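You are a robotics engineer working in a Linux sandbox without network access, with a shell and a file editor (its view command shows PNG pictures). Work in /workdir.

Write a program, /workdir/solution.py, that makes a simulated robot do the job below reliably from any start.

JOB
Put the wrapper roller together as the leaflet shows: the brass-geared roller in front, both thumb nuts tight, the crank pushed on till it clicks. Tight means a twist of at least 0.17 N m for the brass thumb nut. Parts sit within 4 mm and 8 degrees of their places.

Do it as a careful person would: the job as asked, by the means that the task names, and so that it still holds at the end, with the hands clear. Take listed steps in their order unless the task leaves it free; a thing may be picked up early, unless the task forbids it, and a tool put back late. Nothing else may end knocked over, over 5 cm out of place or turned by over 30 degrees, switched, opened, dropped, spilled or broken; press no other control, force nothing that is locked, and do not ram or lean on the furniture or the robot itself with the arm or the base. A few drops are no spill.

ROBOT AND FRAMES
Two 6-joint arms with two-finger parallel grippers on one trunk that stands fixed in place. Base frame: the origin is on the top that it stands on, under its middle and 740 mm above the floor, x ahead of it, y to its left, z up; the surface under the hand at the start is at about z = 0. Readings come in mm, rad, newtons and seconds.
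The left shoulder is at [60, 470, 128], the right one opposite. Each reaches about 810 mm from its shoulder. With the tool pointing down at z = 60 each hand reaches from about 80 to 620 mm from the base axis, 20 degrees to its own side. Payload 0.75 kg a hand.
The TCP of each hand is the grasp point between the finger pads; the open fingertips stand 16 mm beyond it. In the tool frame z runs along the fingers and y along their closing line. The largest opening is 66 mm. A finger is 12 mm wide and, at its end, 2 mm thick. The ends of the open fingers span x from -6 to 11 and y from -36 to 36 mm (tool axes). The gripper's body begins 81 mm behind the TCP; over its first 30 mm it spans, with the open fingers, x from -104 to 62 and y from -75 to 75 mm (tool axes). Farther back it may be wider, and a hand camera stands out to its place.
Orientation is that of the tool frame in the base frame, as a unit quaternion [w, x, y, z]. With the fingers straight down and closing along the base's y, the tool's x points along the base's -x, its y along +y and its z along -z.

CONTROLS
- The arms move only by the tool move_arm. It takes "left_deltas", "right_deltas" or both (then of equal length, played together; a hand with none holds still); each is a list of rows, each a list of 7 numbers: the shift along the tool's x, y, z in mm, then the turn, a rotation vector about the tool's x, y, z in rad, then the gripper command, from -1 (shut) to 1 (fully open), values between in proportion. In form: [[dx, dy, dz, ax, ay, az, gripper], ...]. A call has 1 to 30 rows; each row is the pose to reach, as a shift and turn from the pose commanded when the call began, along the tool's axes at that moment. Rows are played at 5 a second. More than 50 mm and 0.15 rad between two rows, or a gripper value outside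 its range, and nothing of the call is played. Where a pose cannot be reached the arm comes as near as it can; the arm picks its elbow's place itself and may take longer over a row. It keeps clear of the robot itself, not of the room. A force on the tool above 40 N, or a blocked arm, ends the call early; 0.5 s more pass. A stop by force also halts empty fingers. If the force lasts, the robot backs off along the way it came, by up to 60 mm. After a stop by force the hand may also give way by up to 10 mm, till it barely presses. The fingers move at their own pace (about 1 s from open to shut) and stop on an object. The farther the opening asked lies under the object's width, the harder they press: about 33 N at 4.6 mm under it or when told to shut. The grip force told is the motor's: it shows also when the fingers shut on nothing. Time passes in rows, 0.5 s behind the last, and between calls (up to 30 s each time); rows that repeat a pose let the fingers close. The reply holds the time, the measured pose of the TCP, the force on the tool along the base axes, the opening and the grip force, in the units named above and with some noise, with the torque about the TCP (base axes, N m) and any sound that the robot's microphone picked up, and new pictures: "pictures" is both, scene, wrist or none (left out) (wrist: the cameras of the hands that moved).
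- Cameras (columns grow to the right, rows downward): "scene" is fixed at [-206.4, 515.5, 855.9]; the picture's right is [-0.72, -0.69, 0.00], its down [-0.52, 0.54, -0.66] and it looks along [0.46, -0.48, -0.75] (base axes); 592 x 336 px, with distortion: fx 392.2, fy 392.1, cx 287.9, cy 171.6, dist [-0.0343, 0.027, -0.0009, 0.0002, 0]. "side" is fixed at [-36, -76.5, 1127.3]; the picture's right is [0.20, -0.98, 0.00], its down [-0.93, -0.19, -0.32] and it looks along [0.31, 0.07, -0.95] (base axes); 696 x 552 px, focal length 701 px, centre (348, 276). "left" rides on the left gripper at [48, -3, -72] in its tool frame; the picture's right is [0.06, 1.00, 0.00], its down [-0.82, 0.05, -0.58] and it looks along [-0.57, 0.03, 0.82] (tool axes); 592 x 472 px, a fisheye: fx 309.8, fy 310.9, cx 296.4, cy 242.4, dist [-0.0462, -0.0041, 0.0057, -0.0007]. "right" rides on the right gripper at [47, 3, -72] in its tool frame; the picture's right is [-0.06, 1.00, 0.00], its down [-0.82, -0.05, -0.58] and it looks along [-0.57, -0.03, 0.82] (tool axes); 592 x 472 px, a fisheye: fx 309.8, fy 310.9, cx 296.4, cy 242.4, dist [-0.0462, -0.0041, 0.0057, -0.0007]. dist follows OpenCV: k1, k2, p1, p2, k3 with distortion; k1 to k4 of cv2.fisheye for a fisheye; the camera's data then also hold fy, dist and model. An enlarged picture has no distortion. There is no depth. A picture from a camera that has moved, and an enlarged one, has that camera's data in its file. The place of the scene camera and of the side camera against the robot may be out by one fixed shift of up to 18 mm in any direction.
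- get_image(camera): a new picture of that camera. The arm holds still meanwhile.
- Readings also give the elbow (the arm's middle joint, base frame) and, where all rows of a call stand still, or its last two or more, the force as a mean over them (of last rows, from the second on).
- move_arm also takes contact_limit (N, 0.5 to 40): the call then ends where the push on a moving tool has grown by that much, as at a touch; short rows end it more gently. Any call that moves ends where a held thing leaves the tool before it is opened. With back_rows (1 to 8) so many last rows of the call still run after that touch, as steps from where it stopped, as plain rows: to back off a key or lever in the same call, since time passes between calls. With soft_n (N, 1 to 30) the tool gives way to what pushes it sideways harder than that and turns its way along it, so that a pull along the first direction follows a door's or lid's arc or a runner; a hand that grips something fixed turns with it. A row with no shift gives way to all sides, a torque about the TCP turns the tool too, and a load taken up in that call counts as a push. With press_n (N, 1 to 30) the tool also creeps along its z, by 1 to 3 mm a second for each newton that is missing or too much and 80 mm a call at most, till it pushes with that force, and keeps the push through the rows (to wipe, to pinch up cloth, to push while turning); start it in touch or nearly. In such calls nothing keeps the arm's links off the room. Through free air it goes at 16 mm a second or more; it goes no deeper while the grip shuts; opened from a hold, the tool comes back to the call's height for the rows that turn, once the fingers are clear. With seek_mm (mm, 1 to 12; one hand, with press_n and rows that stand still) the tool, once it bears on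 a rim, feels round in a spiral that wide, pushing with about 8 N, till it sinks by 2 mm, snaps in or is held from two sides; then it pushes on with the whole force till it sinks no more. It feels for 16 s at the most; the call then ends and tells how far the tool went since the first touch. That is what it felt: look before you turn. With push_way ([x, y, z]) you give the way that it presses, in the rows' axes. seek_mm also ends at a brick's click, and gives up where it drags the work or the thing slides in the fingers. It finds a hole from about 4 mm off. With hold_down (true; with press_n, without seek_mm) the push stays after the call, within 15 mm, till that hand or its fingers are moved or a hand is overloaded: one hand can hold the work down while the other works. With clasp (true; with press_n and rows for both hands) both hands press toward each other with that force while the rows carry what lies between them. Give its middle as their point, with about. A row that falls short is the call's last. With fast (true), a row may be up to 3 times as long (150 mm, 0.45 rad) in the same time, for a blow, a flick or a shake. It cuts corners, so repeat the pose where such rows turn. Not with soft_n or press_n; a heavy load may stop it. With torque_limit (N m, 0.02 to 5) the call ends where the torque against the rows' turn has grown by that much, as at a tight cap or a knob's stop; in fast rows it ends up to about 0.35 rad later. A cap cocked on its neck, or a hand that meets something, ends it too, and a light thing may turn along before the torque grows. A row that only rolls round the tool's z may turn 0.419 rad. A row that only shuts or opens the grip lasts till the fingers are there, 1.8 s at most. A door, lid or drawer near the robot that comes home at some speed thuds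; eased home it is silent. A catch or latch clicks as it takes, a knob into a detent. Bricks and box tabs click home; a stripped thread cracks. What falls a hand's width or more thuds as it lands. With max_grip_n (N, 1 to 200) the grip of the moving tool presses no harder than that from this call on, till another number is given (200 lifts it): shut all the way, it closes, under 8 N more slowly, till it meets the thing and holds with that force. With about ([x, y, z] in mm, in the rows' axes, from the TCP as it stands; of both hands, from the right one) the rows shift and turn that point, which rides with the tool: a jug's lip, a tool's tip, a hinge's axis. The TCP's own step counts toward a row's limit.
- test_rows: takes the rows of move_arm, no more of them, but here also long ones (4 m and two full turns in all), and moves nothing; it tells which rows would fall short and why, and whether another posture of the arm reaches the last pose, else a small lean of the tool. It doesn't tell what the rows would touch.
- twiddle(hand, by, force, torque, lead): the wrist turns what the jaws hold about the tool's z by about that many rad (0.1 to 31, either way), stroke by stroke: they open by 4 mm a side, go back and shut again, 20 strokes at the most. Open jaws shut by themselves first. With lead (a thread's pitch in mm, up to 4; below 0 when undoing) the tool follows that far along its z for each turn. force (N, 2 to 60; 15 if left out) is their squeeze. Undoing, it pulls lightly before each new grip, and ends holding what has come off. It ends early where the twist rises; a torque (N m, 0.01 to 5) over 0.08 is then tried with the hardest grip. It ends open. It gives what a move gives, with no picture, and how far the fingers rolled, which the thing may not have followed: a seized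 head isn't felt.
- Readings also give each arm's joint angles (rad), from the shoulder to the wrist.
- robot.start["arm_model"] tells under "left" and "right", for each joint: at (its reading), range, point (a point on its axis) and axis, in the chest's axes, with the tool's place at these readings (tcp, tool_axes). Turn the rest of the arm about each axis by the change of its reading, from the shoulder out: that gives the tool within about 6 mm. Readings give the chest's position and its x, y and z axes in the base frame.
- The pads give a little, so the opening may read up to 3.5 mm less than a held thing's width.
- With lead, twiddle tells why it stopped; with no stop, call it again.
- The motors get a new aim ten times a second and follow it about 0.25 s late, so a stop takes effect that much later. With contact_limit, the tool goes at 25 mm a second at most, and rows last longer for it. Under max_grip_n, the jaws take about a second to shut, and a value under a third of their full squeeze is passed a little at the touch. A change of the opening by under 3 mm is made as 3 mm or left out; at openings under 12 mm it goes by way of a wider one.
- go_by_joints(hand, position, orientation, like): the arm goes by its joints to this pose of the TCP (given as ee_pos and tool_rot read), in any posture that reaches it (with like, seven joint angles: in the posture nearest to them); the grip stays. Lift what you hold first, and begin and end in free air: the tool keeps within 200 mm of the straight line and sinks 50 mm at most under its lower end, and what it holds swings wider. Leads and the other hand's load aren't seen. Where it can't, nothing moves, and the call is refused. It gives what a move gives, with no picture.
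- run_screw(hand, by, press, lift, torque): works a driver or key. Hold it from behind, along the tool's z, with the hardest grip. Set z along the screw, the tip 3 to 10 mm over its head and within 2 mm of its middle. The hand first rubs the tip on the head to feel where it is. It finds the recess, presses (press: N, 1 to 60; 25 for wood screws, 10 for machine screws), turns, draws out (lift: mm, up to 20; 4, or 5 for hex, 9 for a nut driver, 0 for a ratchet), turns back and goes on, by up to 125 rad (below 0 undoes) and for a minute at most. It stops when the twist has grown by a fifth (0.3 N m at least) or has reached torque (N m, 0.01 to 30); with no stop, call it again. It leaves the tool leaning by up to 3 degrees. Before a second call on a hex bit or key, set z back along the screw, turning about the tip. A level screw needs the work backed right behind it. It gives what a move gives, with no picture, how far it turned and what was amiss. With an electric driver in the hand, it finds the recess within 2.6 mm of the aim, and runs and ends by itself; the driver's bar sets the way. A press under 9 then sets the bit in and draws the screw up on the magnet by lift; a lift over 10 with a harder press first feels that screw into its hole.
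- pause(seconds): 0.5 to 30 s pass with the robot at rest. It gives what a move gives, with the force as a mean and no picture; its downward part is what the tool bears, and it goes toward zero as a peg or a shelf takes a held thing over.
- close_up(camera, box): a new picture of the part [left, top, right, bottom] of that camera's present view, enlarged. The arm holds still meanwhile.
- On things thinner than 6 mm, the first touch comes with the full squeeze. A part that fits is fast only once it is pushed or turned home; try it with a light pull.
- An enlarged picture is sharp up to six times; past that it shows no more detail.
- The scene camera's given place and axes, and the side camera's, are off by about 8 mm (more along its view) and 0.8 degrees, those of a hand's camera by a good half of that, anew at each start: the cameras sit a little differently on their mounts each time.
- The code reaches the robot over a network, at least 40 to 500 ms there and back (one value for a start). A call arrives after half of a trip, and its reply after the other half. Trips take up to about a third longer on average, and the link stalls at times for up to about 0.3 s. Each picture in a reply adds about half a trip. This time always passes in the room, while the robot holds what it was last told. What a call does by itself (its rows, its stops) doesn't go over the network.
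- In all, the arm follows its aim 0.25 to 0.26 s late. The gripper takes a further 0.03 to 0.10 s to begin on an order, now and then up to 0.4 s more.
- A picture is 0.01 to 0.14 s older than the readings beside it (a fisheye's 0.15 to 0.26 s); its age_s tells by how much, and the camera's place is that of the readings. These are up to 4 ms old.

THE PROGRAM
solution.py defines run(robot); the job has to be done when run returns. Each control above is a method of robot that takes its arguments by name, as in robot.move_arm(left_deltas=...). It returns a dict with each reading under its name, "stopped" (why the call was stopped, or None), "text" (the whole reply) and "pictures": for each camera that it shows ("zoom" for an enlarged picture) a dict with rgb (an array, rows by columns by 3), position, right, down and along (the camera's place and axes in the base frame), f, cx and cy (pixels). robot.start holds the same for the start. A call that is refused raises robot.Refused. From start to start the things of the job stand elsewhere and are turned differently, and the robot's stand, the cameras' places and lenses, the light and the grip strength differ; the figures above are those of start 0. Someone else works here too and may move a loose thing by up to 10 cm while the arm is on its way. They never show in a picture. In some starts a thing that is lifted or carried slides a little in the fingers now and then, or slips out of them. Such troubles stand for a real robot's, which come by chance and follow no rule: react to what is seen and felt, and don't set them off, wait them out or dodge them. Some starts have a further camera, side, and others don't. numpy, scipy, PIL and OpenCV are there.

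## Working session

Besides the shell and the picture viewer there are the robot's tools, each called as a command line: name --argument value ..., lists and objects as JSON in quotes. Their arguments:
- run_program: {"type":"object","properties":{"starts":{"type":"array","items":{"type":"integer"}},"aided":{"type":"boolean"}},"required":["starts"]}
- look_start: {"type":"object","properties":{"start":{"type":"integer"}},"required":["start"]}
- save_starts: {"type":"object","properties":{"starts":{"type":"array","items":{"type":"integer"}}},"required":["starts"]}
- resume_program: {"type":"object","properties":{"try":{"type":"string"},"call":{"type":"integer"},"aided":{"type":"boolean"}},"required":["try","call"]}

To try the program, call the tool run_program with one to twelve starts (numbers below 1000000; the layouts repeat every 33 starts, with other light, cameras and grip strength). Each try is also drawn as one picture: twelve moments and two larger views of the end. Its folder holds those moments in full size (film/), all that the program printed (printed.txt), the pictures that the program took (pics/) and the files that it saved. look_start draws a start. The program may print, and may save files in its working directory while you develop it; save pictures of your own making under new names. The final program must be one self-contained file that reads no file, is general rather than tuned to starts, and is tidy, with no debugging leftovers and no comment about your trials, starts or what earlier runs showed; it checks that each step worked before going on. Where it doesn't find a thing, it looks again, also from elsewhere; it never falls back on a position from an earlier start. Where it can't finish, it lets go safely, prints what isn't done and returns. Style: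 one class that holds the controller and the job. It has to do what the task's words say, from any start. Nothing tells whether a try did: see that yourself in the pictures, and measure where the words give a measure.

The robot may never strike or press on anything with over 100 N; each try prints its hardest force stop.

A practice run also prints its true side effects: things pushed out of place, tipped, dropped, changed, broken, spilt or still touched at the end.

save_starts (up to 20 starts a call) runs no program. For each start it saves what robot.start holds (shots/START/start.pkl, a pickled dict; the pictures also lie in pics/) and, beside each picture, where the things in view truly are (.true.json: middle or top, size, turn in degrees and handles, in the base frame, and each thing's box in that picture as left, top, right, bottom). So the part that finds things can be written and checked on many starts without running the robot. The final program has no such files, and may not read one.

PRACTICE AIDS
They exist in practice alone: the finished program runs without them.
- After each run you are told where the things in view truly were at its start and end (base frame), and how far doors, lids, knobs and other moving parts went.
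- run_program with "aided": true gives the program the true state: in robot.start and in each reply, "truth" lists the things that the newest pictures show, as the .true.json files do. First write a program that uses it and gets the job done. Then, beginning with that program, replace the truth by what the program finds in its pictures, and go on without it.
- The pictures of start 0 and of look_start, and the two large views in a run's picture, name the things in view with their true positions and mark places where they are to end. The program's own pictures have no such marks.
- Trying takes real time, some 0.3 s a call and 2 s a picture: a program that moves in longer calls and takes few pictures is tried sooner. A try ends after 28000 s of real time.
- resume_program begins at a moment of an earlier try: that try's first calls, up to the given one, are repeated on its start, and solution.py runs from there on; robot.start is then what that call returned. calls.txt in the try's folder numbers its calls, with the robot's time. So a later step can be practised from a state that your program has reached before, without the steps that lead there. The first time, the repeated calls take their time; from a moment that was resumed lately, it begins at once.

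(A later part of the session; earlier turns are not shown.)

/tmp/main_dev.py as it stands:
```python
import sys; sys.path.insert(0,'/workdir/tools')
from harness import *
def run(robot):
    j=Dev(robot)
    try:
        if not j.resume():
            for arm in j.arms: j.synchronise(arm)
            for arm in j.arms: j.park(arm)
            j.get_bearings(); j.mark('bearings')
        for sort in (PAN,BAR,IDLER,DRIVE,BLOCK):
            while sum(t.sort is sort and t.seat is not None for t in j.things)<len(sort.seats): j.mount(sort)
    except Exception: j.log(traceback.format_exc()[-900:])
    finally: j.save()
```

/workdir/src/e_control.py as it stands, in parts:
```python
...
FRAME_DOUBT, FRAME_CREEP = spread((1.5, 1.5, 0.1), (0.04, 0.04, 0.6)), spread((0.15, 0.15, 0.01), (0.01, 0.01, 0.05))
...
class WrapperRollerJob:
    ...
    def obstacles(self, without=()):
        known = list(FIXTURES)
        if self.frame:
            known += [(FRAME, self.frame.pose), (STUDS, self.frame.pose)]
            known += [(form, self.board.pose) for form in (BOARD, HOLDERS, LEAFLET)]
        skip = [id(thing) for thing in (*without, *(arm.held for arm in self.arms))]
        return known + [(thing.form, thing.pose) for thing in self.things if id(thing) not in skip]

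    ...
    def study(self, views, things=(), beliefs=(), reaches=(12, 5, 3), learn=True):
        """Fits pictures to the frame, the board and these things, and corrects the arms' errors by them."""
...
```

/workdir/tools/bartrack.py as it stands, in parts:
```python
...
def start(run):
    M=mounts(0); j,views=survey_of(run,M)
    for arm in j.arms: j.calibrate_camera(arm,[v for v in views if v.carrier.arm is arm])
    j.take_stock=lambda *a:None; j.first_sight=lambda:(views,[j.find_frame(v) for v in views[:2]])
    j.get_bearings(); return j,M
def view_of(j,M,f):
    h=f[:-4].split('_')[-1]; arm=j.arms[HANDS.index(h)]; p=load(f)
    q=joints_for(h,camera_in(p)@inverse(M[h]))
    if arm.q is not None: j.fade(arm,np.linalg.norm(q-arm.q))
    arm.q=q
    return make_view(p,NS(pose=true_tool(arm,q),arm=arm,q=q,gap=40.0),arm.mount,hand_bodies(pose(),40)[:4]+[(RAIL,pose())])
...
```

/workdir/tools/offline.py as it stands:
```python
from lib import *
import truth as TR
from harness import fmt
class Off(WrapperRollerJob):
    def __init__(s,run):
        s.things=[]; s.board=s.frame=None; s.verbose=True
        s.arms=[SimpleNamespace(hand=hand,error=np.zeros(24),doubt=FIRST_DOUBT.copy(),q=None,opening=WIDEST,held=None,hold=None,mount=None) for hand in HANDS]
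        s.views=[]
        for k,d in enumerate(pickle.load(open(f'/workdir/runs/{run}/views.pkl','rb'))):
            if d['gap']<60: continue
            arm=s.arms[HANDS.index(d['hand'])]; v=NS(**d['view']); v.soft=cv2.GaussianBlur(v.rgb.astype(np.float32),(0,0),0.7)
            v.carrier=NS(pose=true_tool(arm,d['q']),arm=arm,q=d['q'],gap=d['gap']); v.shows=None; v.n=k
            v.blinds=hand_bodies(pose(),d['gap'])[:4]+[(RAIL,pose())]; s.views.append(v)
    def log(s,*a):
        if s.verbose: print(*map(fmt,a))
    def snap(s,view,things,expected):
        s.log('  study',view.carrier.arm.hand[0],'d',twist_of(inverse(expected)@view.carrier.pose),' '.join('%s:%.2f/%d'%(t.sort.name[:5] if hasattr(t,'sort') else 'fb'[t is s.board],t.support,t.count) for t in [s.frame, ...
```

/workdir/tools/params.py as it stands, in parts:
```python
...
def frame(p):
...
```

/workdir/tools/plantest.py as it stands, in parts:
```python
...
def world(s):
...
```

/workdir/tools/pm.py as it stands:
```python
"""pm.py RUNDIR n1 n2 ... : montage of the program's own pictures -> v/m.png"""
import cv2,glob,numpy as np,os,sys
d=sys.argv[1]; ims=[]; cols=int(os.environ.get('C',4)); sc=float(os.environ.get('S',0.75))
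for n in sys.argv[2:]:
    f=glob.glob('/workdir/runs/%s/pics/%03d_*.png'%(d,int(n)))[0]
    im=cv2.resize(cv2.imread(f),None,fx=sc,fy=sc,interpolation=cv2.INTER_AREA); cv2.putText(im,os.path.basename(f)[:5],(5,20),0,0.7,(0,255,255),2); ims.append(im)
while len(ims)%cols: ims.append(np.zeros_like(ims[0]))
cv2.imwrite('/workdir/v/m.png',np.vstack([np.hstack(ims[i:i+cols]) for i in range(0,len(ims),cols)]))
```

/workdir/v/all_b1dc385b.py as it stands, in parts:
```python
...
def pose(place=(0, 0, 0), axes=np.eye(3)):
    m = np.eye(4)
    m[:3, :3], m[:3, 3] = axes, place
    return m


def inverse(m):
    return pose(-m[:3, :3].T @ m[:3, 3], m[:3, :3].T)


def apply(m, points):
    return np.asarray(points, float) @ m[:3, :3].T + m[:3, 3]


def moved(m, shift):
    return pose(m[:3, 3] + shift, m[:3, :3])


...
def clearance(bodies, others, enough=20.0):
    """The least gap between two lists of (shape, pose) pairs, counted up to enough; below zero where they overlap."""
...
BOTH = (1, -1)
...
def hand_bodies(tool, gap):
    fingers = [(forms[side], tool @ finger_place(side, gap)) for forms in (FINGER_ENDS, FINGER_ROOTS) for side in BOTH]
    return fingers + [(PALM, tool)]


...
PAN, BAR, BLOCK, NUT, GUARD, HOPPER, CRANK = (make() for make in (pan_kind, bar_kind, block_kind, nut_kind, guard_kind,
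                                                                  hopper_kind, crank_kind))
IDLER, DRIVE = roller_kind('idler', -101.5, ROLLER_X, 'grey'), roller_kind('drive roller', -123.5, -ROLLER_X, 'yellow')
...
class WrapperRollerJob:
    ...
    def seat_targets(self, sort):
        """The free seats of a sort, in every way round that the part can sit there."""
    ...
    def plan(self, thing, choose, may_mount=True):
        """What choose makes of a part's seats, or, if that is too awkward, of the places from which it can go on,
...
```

```bash
cd /workdir && cat tools/plantest.py; sed -n 305,326p runs/057_start363/calls.txt | tr '\n' ';'; C=3 S=1.0 python3 tools/pm.py 057_start363 309 310 327
```

```text
import sys; sys.path.insert(0,'/workdir/tools')
from offline import *
def world(s):
    j=Off.__new__(Off); j.things=[]; j.verbose=False
    j.arms=[NS(hand=hand,error=np.zeros(24),q=None,opening=WIDEST,held=None,hold=None,misses=[]) for hand in HANDS]
    T=TR.things(s); fr=[t for t in T if 'frame' in t['name']][0]
    o=np.array(fr['centre'])-(0,14,77); j.frame=NS(form=FRAME,pose=pose(o)); j.board=NS(form=BOARD,pose=pose(o))
    K={'pan':PAN,'bar':BAR,'drive':DRIVE,'idler':IDLER,'block':BLOCK,'nut':NUT,'guard':GUARD,'hopper':HOPPER,'crank':CRANK}
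    for t in T:
        k=[v for n,v in K.items() if n in t['name'].split()]
        if not k: continue
        k=k[0]; R=turn(Z*(t['yaw']+90)*DEG)
        if k in(DRIVE,IDLER): R=np.eye(3)
        elif k is CRANK: R=turn(-Y*90*DEG)
        elif t['tilt']>60: R=R@turn((Y if k is BAR else X)*90*DEG)
        P=pose(np.array(t['centre'])-R@k.form.centre,R)
        j.things.append(NS(sort=k,form=k.form,pose=P,seat=None,tilt=t['tilt']))
    return j
if __name__=='__main__':
  for s in map(int,sys.argv[1:]):
    j=world(s); out=[]; t0=time.time()
    for sort in LEAFLET_ORDER:
        for th in [t for t in j.things if t.sort is sort]:
            txt=sort.name[:4]+':'
            for leg in range(3):
                th.origin=th.pose; p=j.plan(th,functools.partial(j.choose,th))
                if not p: txt+='FAIL'; break
                tl=p.leave.target.place@p.hold.tool
                txt+='%s%.1f/%d%s '%(p.arm.hand[0],p.cost,np.degrees(np.arccos(-tl[2,2])),'d%d'%p.leave.drop if p.leave.drop else '')
                th.pose=p.leave.target.place; th.seat=p.leave.target.seat
                if th.seat is not None: break
            if th.seat is None: th.seat=j.seat_targets(sort)[0].seat; th.pose=j.frame.pose@th.seat
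            out.append(txt.strip())
    print(s,j.frame.pose[:2,3].astype(int),' | '.join(out),'%.0fs'%(time.time()-t0),flush=True)
305 586.3 s get_image;306 586.6 s get_image;307 588.4 s move_arm;308 589.3 s move_arm;309 590.3 s move_arm;310 591.2 s move_arm;311 592.1 s move_arm;312 592.9 s move_arm;313 593.8 s move_arm;314 594.7 s move_arm;315 595.7 s move_arm;316 598.4 s move_arm;317 599.7 s move_arm;318 600.9 s pause;319 601.0 s get_image;320 601.3 s get_image;321 607.0 s move_arm;322 608.6 s move_arm;323 614.0 s move_arm;324 614.9 s move_arm;325 616.0 s pause;326 616.2 s get_image;
```

View /workdir/v/m.png

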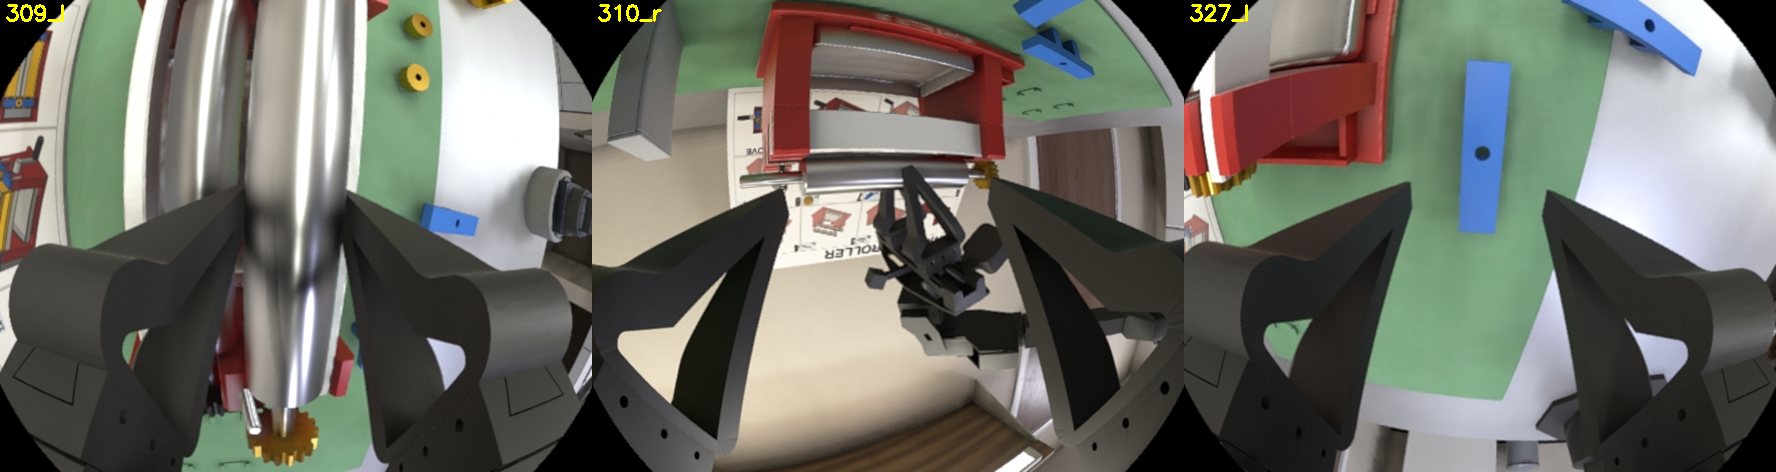

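```bash
cd /workdir && cat > /tmp/rollerplan.py <<'EOF'
import sys; sys.path.insert(0,'/workdir/tools')
from plantest import *
for s in map(int,sys.argv[1:]):
    j=world(s)
    for sort in (PAN,BAR):
        for th in [t for t in j.things if t.sort is sort]:
            th.seat=j.seat_targets(sort)[0].seat; th.pose=j.frame.pose@th.seat
    for sort in (IDLER,DRIVE):
        th=[t for t in j.things if t.sort is sort][0]; th.origin=th.pose
        p=j.plan(th,functools.partial(j.choose,th)); tl=p.leave.target.place@p.hold.tool
        print(s,j.frame.pose[:2,3].astype(int),sort.name,p.arm.hand,'cost %.2f'%p.cost,'z',tl[:3,2].round(2),'drop',p.leave.drop,'open',p.leave.opening,'tool',(tl[:3,3]-j.frame.pose[:3,3]).round(1))
        obs=j.obstacles([th])
        print('   ',[(d,[round(clearance(hand_bodies(moved(tl,Z*d),o),obs),1) for o in (30,35,38,44)]) for d in (15,21,24,27,30)])
        th.pose=p.leave.target.place; th.seat=p.leave.target.seat
EOF
OMP_NUM_THREADS=1 python3 /tmp/rollerplan.py 0 13 15
```

```text
0 [415   0] idler left cost 1.80 z [ 0.5   0.   -0.87] drop 21 open 44 tool [ 10.4   8.5 107.1]
    [(15, [np.float64(1.1), np.float64(-1.1), np.float64(-1.6), np.float64(-0.7)]), (21, [np.float64(2.2), np.float64(2.8), np.float64(2.8), np.float64(4.2)]), (24, [np.float64(4.8), np.float64(5.4), np.float64(5.4), np.float64(5.3)]), (27, [np.float64(7.8), np.float64(8.0), np.float64(8.0), np.float64(7.1)]), (30, [np.float64(10.6), np.float64(10.6), np.float64(10.6), np.float64(8.8)])]
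0 [415   0] drive roller left cost 3.25 z [-0.22 -0.5  -0.84] drop 30 open 44 tool [-12.3  10.  110.2]
    [(15, [np.float64(-1.0), np.float64(-2.8), np.float64(-3.5), np.float64(-5.6)]), (21, [np.float64(0.4), np.float64(-1.4), np.float64(-1.4), np.float64(-1.4)]), (24, [np.float64(1.0), np.float64(1.1), np.float64(1.6), np.float64(0.8)]), (27, [np.float64(3.5), np.float64(3.6), np.float64(3.6), np.float64(3.2)]), (30, [np.float64(6.1), np.float64(6.1), np.float64(6.1), np.float64(4.9)])]
13 [415 -50] idler left cost 2.32 z [ 0.49 -0.17 -0.85] drop 24 open 44 tool [ 10.3  11.2 107.1]
    [(15, [np.float64(1.1), np.float64(-1.1), np.float64(-1.3), np.float64(-1.2)]), (21, [np.float64(2.2), np.float64(3.0), np.float64(3.1), np.float64(3.0)]), (24, [np.float64(4.8), np.float64(5.2), np.float64(5.2), np.float64(5.0)]), (27, [np.float64(7.4), np.float64(7.4), np.float64(7.4), np.float64(7.2)]), (30, [np.float64(10.0), np.float64(10.0), np.float64(9.8), np.float64(8.2)])]
13 [415 -50] drive roller left cost 3.51 z [-0.2  -0.64 -0.74] drop 30 open 44 tool [-12.4  12.6 109.8]
    [(15, [np.float64(-1.1), np.float64(-2.9), np.float64(-3.6), np.float64(-5.9)]), (21, [np.float64(0.3), np.float64(-1.4), np.float64(-1.4), np.float64(-1.5)]), (24, [np.float64(1.0), np.float64(1.1), np.float64(1.6), np.float64(0.8)]), (27, [np.float64(3.4), np.float64(3.4), np.float64(3.4), np.float64(3.0)]), (30, [np.float64(5.6), np.float64(5.6), np.float64(5.6), np.float64(4.6)])]
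15 [365 -50] idler left cost 2.15 z [ 0.49 -0.17 -0.85] drop 21 open 44 tool [  9.7   4.3 108.2]
    [(15, [np.float64(1.1), np.float64(-1.1), np.float64(-1.6), np.float64(-1.0)]), (21, [np.float64(2.4), np.float64(3.0), np.float64(3.1), np.float64(3.6)]), (24, [np.float64(4.7), np.float64(4.9), np.float64(4.9), np.float64(5.1)]), (27, [np.float64(7.4), np.float64(7.4), np.float64(7.4), np.float64(7.0)]), (30, [np.float64(9.5), np.float64(9.5), np.float64(9.5), np.float64(8.1)])]
15 [365 -50] drive roller left cost 3.25 z [-0.22 -0.5  -0.84] drop 30 open 44 tool [-12.3  10.  110.2]
    [(15, [np.float64(-1.0), np.float64(-2.8), np.float64(-3.5), np.float64(-5.6)]), (21, [np.float64(0.4), np.float64(-1.4), np.float64(-1.4), np.float64(-1.4)]), (24, [np.float64(1.0), np.float64(1.1), np.float64(1.6), np.float64(0.8)]), (27, [np.float64(3.5), np.float64(3.6), np.float64(3.6), np.float64(3.2)]), (30, [np.float64(6.1), np.float64(6.1), np.float64(6.1), np.float64(4.9)])]
```

```bash
cd /workdir && python3 - <<'EOF'
import cv2,numpy as np
def crop(n,box,s=4):
    import glob
    im=cv2.imread(glob.glob(f'runs/057_start363/pics/{n}_*.png')[0]); x,y,w,h=box
    c=cv2.resize(im[y:y+h,x:x+w],None,fx=s,fy=s,interpolation=cv2.INTER_CUBIC); cv2.putText(c,str(n),(5,25),0,0.9,(0,255,255),2); return c
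a=[crop(292,(240,220,200,130)),crop(322,(150,230,200,130))]
b=[crop(310,(130,100,300,130),800/300),crop(323,(130,80,300,130),800/300)]
cv2.imwrite('v/m.png',np.vstack([np.hstack(a),np.hstack(b)]))
EOF
```

```text
(no output)
```

View /workdir/v/m.png

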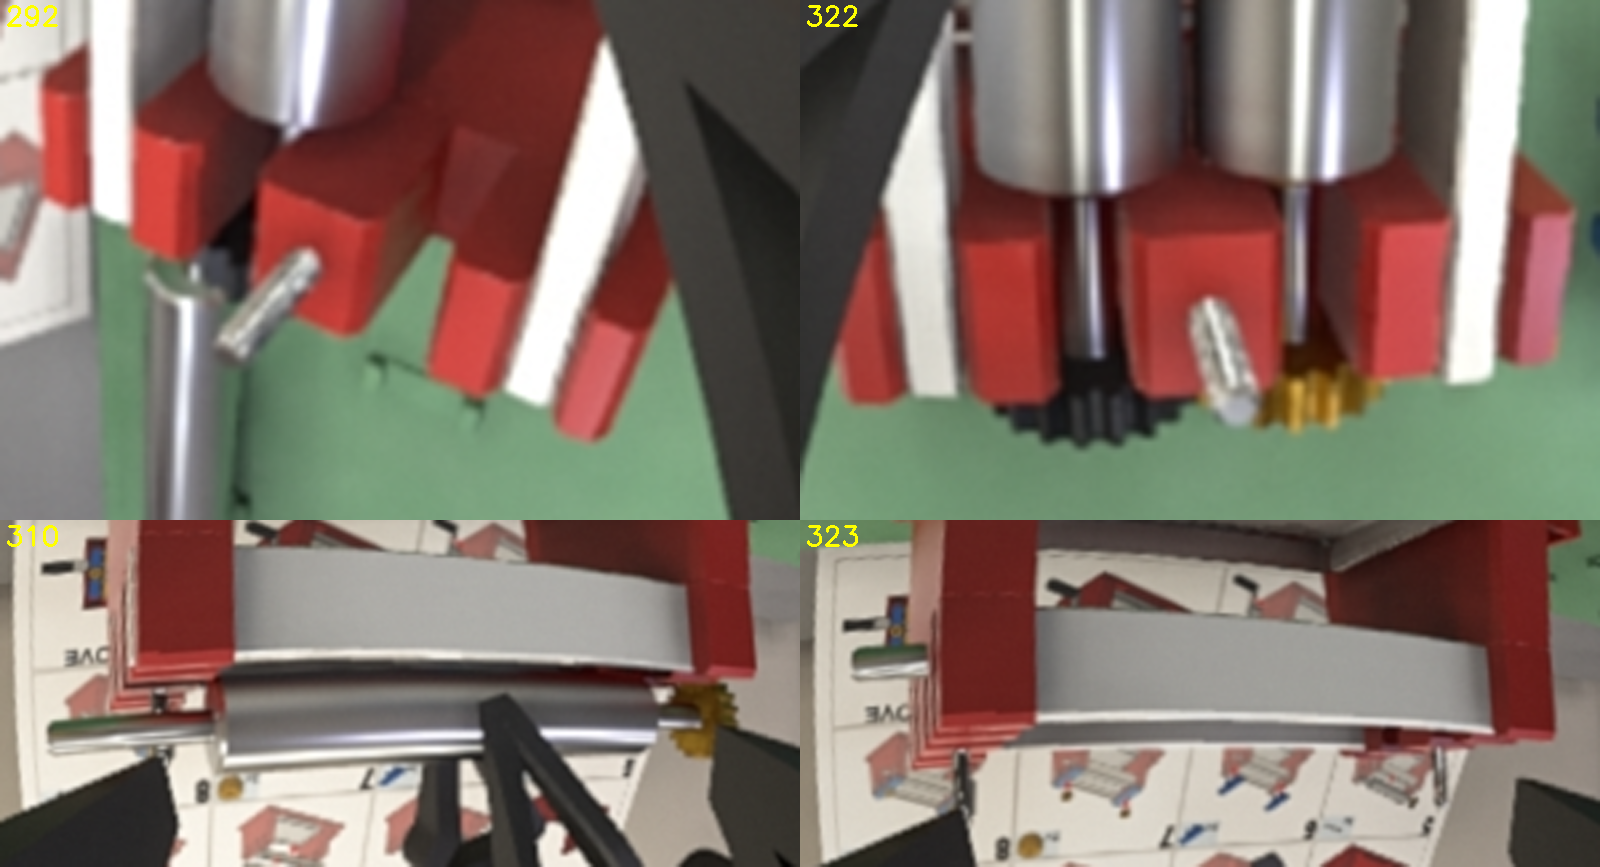

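```bash
cd /workdir && cat > /tmp/rp.py <<'EOF'
import sys; sys.path.insert(0,'/workdir/tools')
from bartrack import *
run=sys.argv[1]; want=list(map(int,sys.argv[2:]))
j,M=start(run)
for f in sorted(glob.glob(f'/workdir/runs/{run}/pics/*.png'),key=lambda f:int(os.path.basename(f).split('_')[0])):
    n=int(os.path.basename(f).split('_')[0])
    if n<40 or n>max(want): continue
    v=view_of(j,M,f); j.frame.covariance=j.frame.covariance+FRAME_DOUBT*0.3; j.study([v])
    if n in want:
        T=inverse(j.frame.pose)@v.carrier.pose
        print(n,'%.2f'%j.frame.support,T[:3,3].round(1),'z',T[:3,2].round(2),'y',T[:3,1].round(2))
        for g in (29,44): print('   tips',g,[apply(T,[(x,s*(g/2+1.8),16) for x in (-1.4,8.6)]).round(1).tolist() for s in BOTH])
EOF
OMP_NUM_THREADS=1 python3 /tmp/rp.py 057_start363 277 292 309 322
```

```text
277 0.36 [  9.8  11.2 144.4] z [ 0.5   0.02 -0.87] y [-0.87  0.02 -0.5 ]
   tips 29 [[[3.7, 13.3, 122.4], [3.6, 3.3, 122.1]], [[31.9, 12.7, 138.7], [31.9, 2.7, 138.4]]]
   tips 44 [[[-2.8, 13.5, 118.7], [-2.9, 3.5, 118.4]], [[38.4, 12.5, 142.5], [38.4, 2.5, 142.2]]]
292 0.60 [-17.3  11.6 185.3] z [ 0.51  0.01 -0.86] y [-0.86  0.01 -0.51]
   tips 29 [[[-23.0, 13.4, 163.2], [-23.1, 3.4, 163.1]], [[5.0, 12.9, 180.0], [4.9, 2.9, 179.9]]]
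   tips 44 [[[-29.4, 13.5, 159.4], [-29.5, 3.5, 159.2]], [[11.4, 12.8, 183.9], [11.3, 2.8, 183.7]]]
309 0.13 [-12.   14.5 142.5] z [-0.24 -0.34 -0.91] y [-0.97 -0.01  0.26]
   tips 29 [[[-31.7, 10.3, 131.7], [-30.8, 0.9, 134.9]], [[-0.2, 10.6, 123.3], [0.7, 1.1, 126.5]]]
   tips 44 [[[-38.9, 10.3, 133.6], [-38.0, 0.9, 136.8]], [[7.1, 10.6, 121.4], [8.0, 1.2, 124.6]]]
322 0.51 [ -2.7  33.2 184.5] z [-0.23 -0.33 -0.92] y [-0.97  0.01  0.24]
   tips 29 [[[-22.3, 29.3, 173.4], [-21.6, 19.9, 176.6]], [[9.3, 29.2, 165.4], [10.0, 19.7, 168.6]]]
   tips 44 [[[-29.6, 29.4, 175.2], [-28.8, 19.9, 178.4]], [[16.6, 29.1, 163.6], [17.3, 19.7, 166.8]]]
```

```bash
cd /workdir && (OMP_NUM_THREADS=1 timeout 550 python3 tools/bartrack.py 057_start376 120 > /tmp/a.txt & OMP_NUM_THREADS=1 timeout 550 python3 tools/bartrack.py 049_start336 120 > /tmp/b.txt; wait); cat /tmp/a.txt; cat runs/057_start376/printed.txt; echo; cat /tmp/b.txt
```

```text
136_l f0.68 rear  -0.8(0.33,0.79) front         -       
140_l f0.68 rear  -3.7(0.36,0.53) front         -       
167_r f0.94 rear  -3.4(0.36,0.91) front         -       
168_l f0.84 rear  -2.3(0.32,0.98) front         -       
171_r f0.94 rear  -3.2(0.33,0.99) front         -       
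172_l f0.87 rear  -2.7(0.32,0.97) front         -       
178_r f0.86 rear  -3.2(0.48,0.90) front         -       
182_r f0.91 rear  -3.9(0.35,0.82) front         -       
194_l f0.72 rear  -3.7(0.36,0.48) front         -       
201_l f0.71 rear  -4.3(0.36,0.57) front         -       
224_r f0.95 rear  -1.7(0.37,0.94) front         -       
242_l f0.72 rear  23.5(0.50,0.77) front         -       
247_l f0.72 rear  23.9(0.50,0.80) front         -       
262_l f0.66 rear         -        front  -2.0(0.60,0.75)
271_l f0.69 rear         -        front  -3.1(0.51,0.86)
280_r f0.85 rear  -1.9(0.51,0.86) front  -3.5(0.62,0.84)
287_l f0.69 rear  -0.2(0.74,0.96) front  -2.5(0.44,0.97)
301_r f0.62 rear  -1.3(0.75,0.50) front  -3.3(0.42,0.97)
309_r f0.62 rear  -1.3(0.75,0.42) front  -3.3(0.42,0.97)
324_r f0.77 rear  -1.4(0.79,0.81) front  -3.3(0.47,0.98)
341_r f0.59 rear  -5.5(0.47,0.53) front  -3.7(0.62,0.98)
353_r f0.68 rear  -2.1(0.45,0.85) front  -3.6(0.68,0.89)
371_l f0.67 rear  -1.8(0.55,0.95) front  -3.1(0.30,0.51)
391_r f0.61 rear  -1.6(0.55,0.87) front         -       
392_l f0.60 rear  -1.6(0.53,0.94) front  23.1(0.34,0.44)
545_l f0.70 rear   0.3(0.56,0.77) front  -0.0(0.71,0.55)
555_l f0.64 rear   0.2(0.56,0.76) front   1.2(0.75,0.59)
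575_l f0.64 rear   0.3(0.56,0.75) front  -2.5(0.75,0.58)
648_r f0.55 rear  -2.1(0.42,0.55) front  -3.4(0.43,0.85)
677_r f0.69 rear         -        front  -4.0(0.37,0.63)
728_l f0.73 rear  -0.6(0.51,0.45) front  -2.1(0.48,0.46)
825_r f0.84 rear  -1.3(0.89,0.68) front         -       
871_r f0.74 rear  -2.3(0.86,0.85) front         -       
889_r f0.79 rear  -3.0(0.86,0.80) front         -       
Mishap: the bar is not in its seat
Mishap: the idler is not where it was
Mishap: a nut did not get tight
Mishap: the left arm was stopped: stopped in row 6 (left hand): the held thing left the tool; the commanded pose is now the measured one
The wrapper roller is put together.

186_r f0.60 rear -23.1(0.54,0.95) front         -       
194_r f0.60 rear -23.7(0.47,0.90) front         -       
216_r f0.87 rear -22.6(0.39,0.91) front         -       
217_l f0.63 rear         -        front  -1.0(0.36,0.75)
236_r f0.78 rear  -0.7(0.56,0.89) front  -1.7(0.89,0.67)
242_r f0.72 rear  -0.8(0.56,0.88) front  -1.8(0.89,0.66)
259_l f0.65 rear -24.0(0.47,0.65) front         -       
260_r f0.82 rear  -0.8(0.56,0.89) front  -1.8(0.88,0.78)
279_r f0.65 rear         -        front  -2.6(0.43,0.91)
313_l f0.64 rear  10.9(0.55,0.80) front         -       
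314_r f0.77 rear  -1.3(0.48,0.72) front         -       
321_l f0.63 rear  11.1(0.56,0.80) front         -       
322_r f0.78 rear  -1.2(0.47,0.70) front         -       
347_l f0.62 rear  13.6(0.33,0.86) front         -       
348_r f0.66 rear  -1.3(0.47,0.67) front         -       
412_r f0.64 rear         -        front   4.8(0.34,0.82)
437_r f0.63 rear  25.1(0.53,0.54) front -14.4(0.34,0.81)
510_r f0.57 rear  -1.5(0.33,0.85) front         -       
700_l f0.80 rear         -        front   4.4(0.49,0.60)
711_l f0.60 rear  17.4(0.42,0.68) front   4.9(0.60,0.72)
715_l f0.95 rear  -0.7(0.36,0.72) front   5.1(0.61,0.64)
723_l f0.56 rear  -1.6(0.67,0.67) front         -       
726_l f0.59 rear  -1.1(0.48,0.50) front   5.2(0.67,0.85)
744_r f0.65 rear         -        front -27.8(0.33,0.41)
872_r f0.79 rear  -0.8(0.86,0.61) front         -       
921_r f0.77 rear  -1.8(0.91,0.85) front         -       
938_r f0.73 rear  -1.8(0.91,0.83) front         -       
```

```bash
cd /workdir && cat tools/harness.py tools/main_dev.py tools/ed.py; cp -r src src_057b
```

```text
"""dev harness: logs, checkpoints"""
import sys,time,pickle,traceback
sys.path.insert(0,'/workdir/tools')
import lib
from lib import *
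def fmt(a):
    if isinstance(a,(float,np.floating)): return '%.2f'%a
    if isinstance(a,np.ndarray) and a.shape==(6,): return '['+' '.join('%.1f'%x for x in a*[1,1,1,57.3,57.3,57.3])+']'
    if isinstance(a,np.ndarray) and a.shape==(4,4): return fmt(twist_of(a))
    if isinstance(a,(list,tuple,np.ndarray)): return '['+' '.join(fmt(x) for x in a)+']'
    return str(a)
class Spy:
    def __init__(s,robot): s.r=robot; s.n=0; s.pics=0; s.truth=robot.start.get('truth'); s.start=robot.start; s.Refused=robot.Refused; s.time=0; s.last=None
    def __getattr__(s,name):
        f=getattr(s.r,name)
        def call(**kw):
            s.n+=1; r=f(**kw); s.time=r.get('time_s',s.time); s.last=r
            if r.get('pictures'): s.pics+=1
            odd=[l for l in r.get('text','').split('\n') if l.split(':')[0] not in s.start and not any(w in l for w in ('stops so far','mean force','joints allow','stopped in row'))]
            keys=[(k,r[k]) for k in r if k not in s.start and not any(w in k for w in ('stops so far','mean force','joints allow','stopped in row'))]
            if (odd or keys) and name!='get_image': print('%4d %4.0f'%(s.n,s.time),'ODD',name,odd,keys,file=s.out)
            if r.get('truth'): s.truth=r['truth']
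            return r
        return call
class Dev(WrapperRollerJob):
    def __init__(s,robot):
        s.out=open('log.txt','w',buffering=1); s.traces=[]; s.snaps=[]; s.t0=time.time()
        spy=Spy(robot); spy.out=s.out; super().__init__(spy)
    def log(s,*a): print('%4d %4.0f'%(s.robot.n,s.robot.time),*map(fmt,a),file=s.out)
    def trace(s,arm,learn): s.traces.append(dict(n=s.robot.n,hand=arm.hand,goal=arm.goal,q=arm.q,cmd=arm.command,learn=learn,sag=arm.sag,ways=arm.ways,held=arm.held.sort.name if arm.held else None,force=s.reply[arm.hand+'_ft_force']))
    def keep(s,v):
        v.n=s.robot.n; cv2.imwrite('look%04d.png'%v.n,v.rgb[...,::-1])
    def snap(s,views,things,expected):
        th=[s.frame,s.board,*things]
        s.log('  study',' '.join('%s%d %s'%(v.carrier.arm.hand[0],v.n,fmt(twist_of(inverse(e)@v.carrier.pose))) for v,e in zip(views,expected)),' '.join('%s:%.2f/%d'%(t.sort.name[:5] if hasattr(t,'sort') else 'fb'[t is s.board],getattr(t,'support',0),getattr(t,'count',0)) for t in th))
        for view,e in zip(views,expected):
            p=s.other(view.carrier.arm)
            s.snaps.append(dict(n=view.n,view={k:v for k,v in vars(view).items() if k not in('rgb','soft','blinds','carrier','shows')},carrier=view.carrier.pose,q=view.carrier.q,gap=view.carrier.gap,hand=view.carrier.arm.hand,expected=e,partner=(p.hand,p.q,s.tool(p),p.gap),
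            things=[(t.sort.name if hasattr(t,'sort') else 'board',t.pose) for t in th],screens=[(t.sort.name,t.pose) for t in s.things if not any(t is o for o in things)]))
    def true(s,name):
        """true place of things of that name, in the true frame's axes"""
        T=s.robot.truth or []; fr=[t for t in T if 'frame' in t['name']]
        if not fr: return None
        R=turn(Z*(fr[0]['yaw']+90)*DEG); o=np.array(fr[0]['centre'])-R@(0,14,77)
        return ' '.join('T%s yaw %d tilt %d'%(np.round(R.T@(np.array(t['centre'])-o)).astype(int).tolist(),t['yaw'],t['tilt']) for t in T if name.split()[0] in t['name'].split())+' frame %s %d'%(fr[0]['centre'][:2],fr[0]['yaw'])
    def mark(s,name):
        s.log('MARK',name)
        def th(t): return dict(sort=t.sort.name,pose=t.pose,seat=t.seat,**{k:v for k,v in vars(t).items() if k in('tight','done','tries','origin','propped')})
        idx=lambda t:None if t is None else [k for k,o in enumerate(s.things) if o is t][0]
        st=dict(things=[th(t) for t in s.things],frame=s.frame.pose,fcov=s.frame.covariance,board=s.board.pose,arms=[{**vars(a),'held':idx(a.held),'view':NS(**{**vars(a.view),'soft':None,'blinds':(),'carrier':None})} for a in s.arms],n=s.robot.n,time=s.robot.time,name=name,clicked=s.clicked,last_place=s.last_place)
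        pickle.dump(st,open('mark_%04d.pkl'%s.robot.n,'wb'))
    def resume(s):
        """restores the state saved at the moment robot.start is from"""
        st0=s.robot.start
        if st0['time_s']<1: return False
        for f in sorted(glob.glob('/workdir/runs/*/mark_*.pkl'))[::-1]:
            st=pickle.load(open(f,'rb'))
            if abs(st['time']-st0['time_s'])<0.6 and all(np.abs(a['read'][:3,3]-st0[a['hand']+'_ee_pos']).max()<1.5 for a in st['arms']): break
        else: raise Exception('no mark for %s'%st0['time_s'])
        K={k.name:k for k in LEAFLET_ORDER}
        s.things=[NS(**{'tight':False,'propped':False,'origin':t['pose'],**t,'sort':K[t['sort']],'form':K[t['sort']].form}) for t in st['things']]
        s.frame=NS(form=FRAME,pose=st['frame'],covariance=st['fcov'],support=0,count=0); s.board=NS(form=BOARD,pose=st['board'],support=0,count=0)
        s.last_place=st.get('last_place'); s.missed=[]; s.arms=[NS(**{'misses':[],'grasp':NS(width=a.get('width'),cost=0),**a,'held':None if a['held'] is None else s.things[a['held']]}) for a in st['arms']]
        s.clicked=st.get('clicked',False); s.robot.n=st['n']; s.robot.time=st['time']; s.note(st0); s.log('resumed',f,st['name']); return True
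    def go(s):
        try:
            if not s.resume(): s.run()
            else:
                try:
                    for sort in LEAFLET_ORDER: s.mount(sort)
                except (RuntimeError,LookupError) as e: print('Stopped:',e)
                s.withdraw(); print([sort.name for sort in LEAFLET_ORDER if not s.done(sort)])
        except Exception: s.log(traceback.format_exc()[-1500:]); print(traceback.format_exc()[-300:])
        finally: s.save()
    def save(s):
        pickle.dump(dict(traces=s.traces,snaps=s.snaps),open('dev.pkl','wb'))
        print('calls',s.robot.n,'pics',s.robot.pics,'real %.0f cpu %.0f'%(time.time()-s.t0,time.process_time()))
import sys; sys.path.insert(0,'/workdir/tools')
from harness import *
def run(robot): Dev(robot).go()
def sub(path,a,b,cnt=1):
    path='/workdir/src/'+path if '/' not in path else path
    s=open(path).read()
    assert a in s,(path,a)
    open(path,'w').write(s.replace(a,b,cnt))
def between(path,a,b,new):
    path='/workdir/src/'+path if '/' not in path else path
    s=open(path).read(); i=s.index(a); j=s.index(b,i+1) if b else len(s)
    open(path,'w').write(s[:i]+new+s[j:])
```

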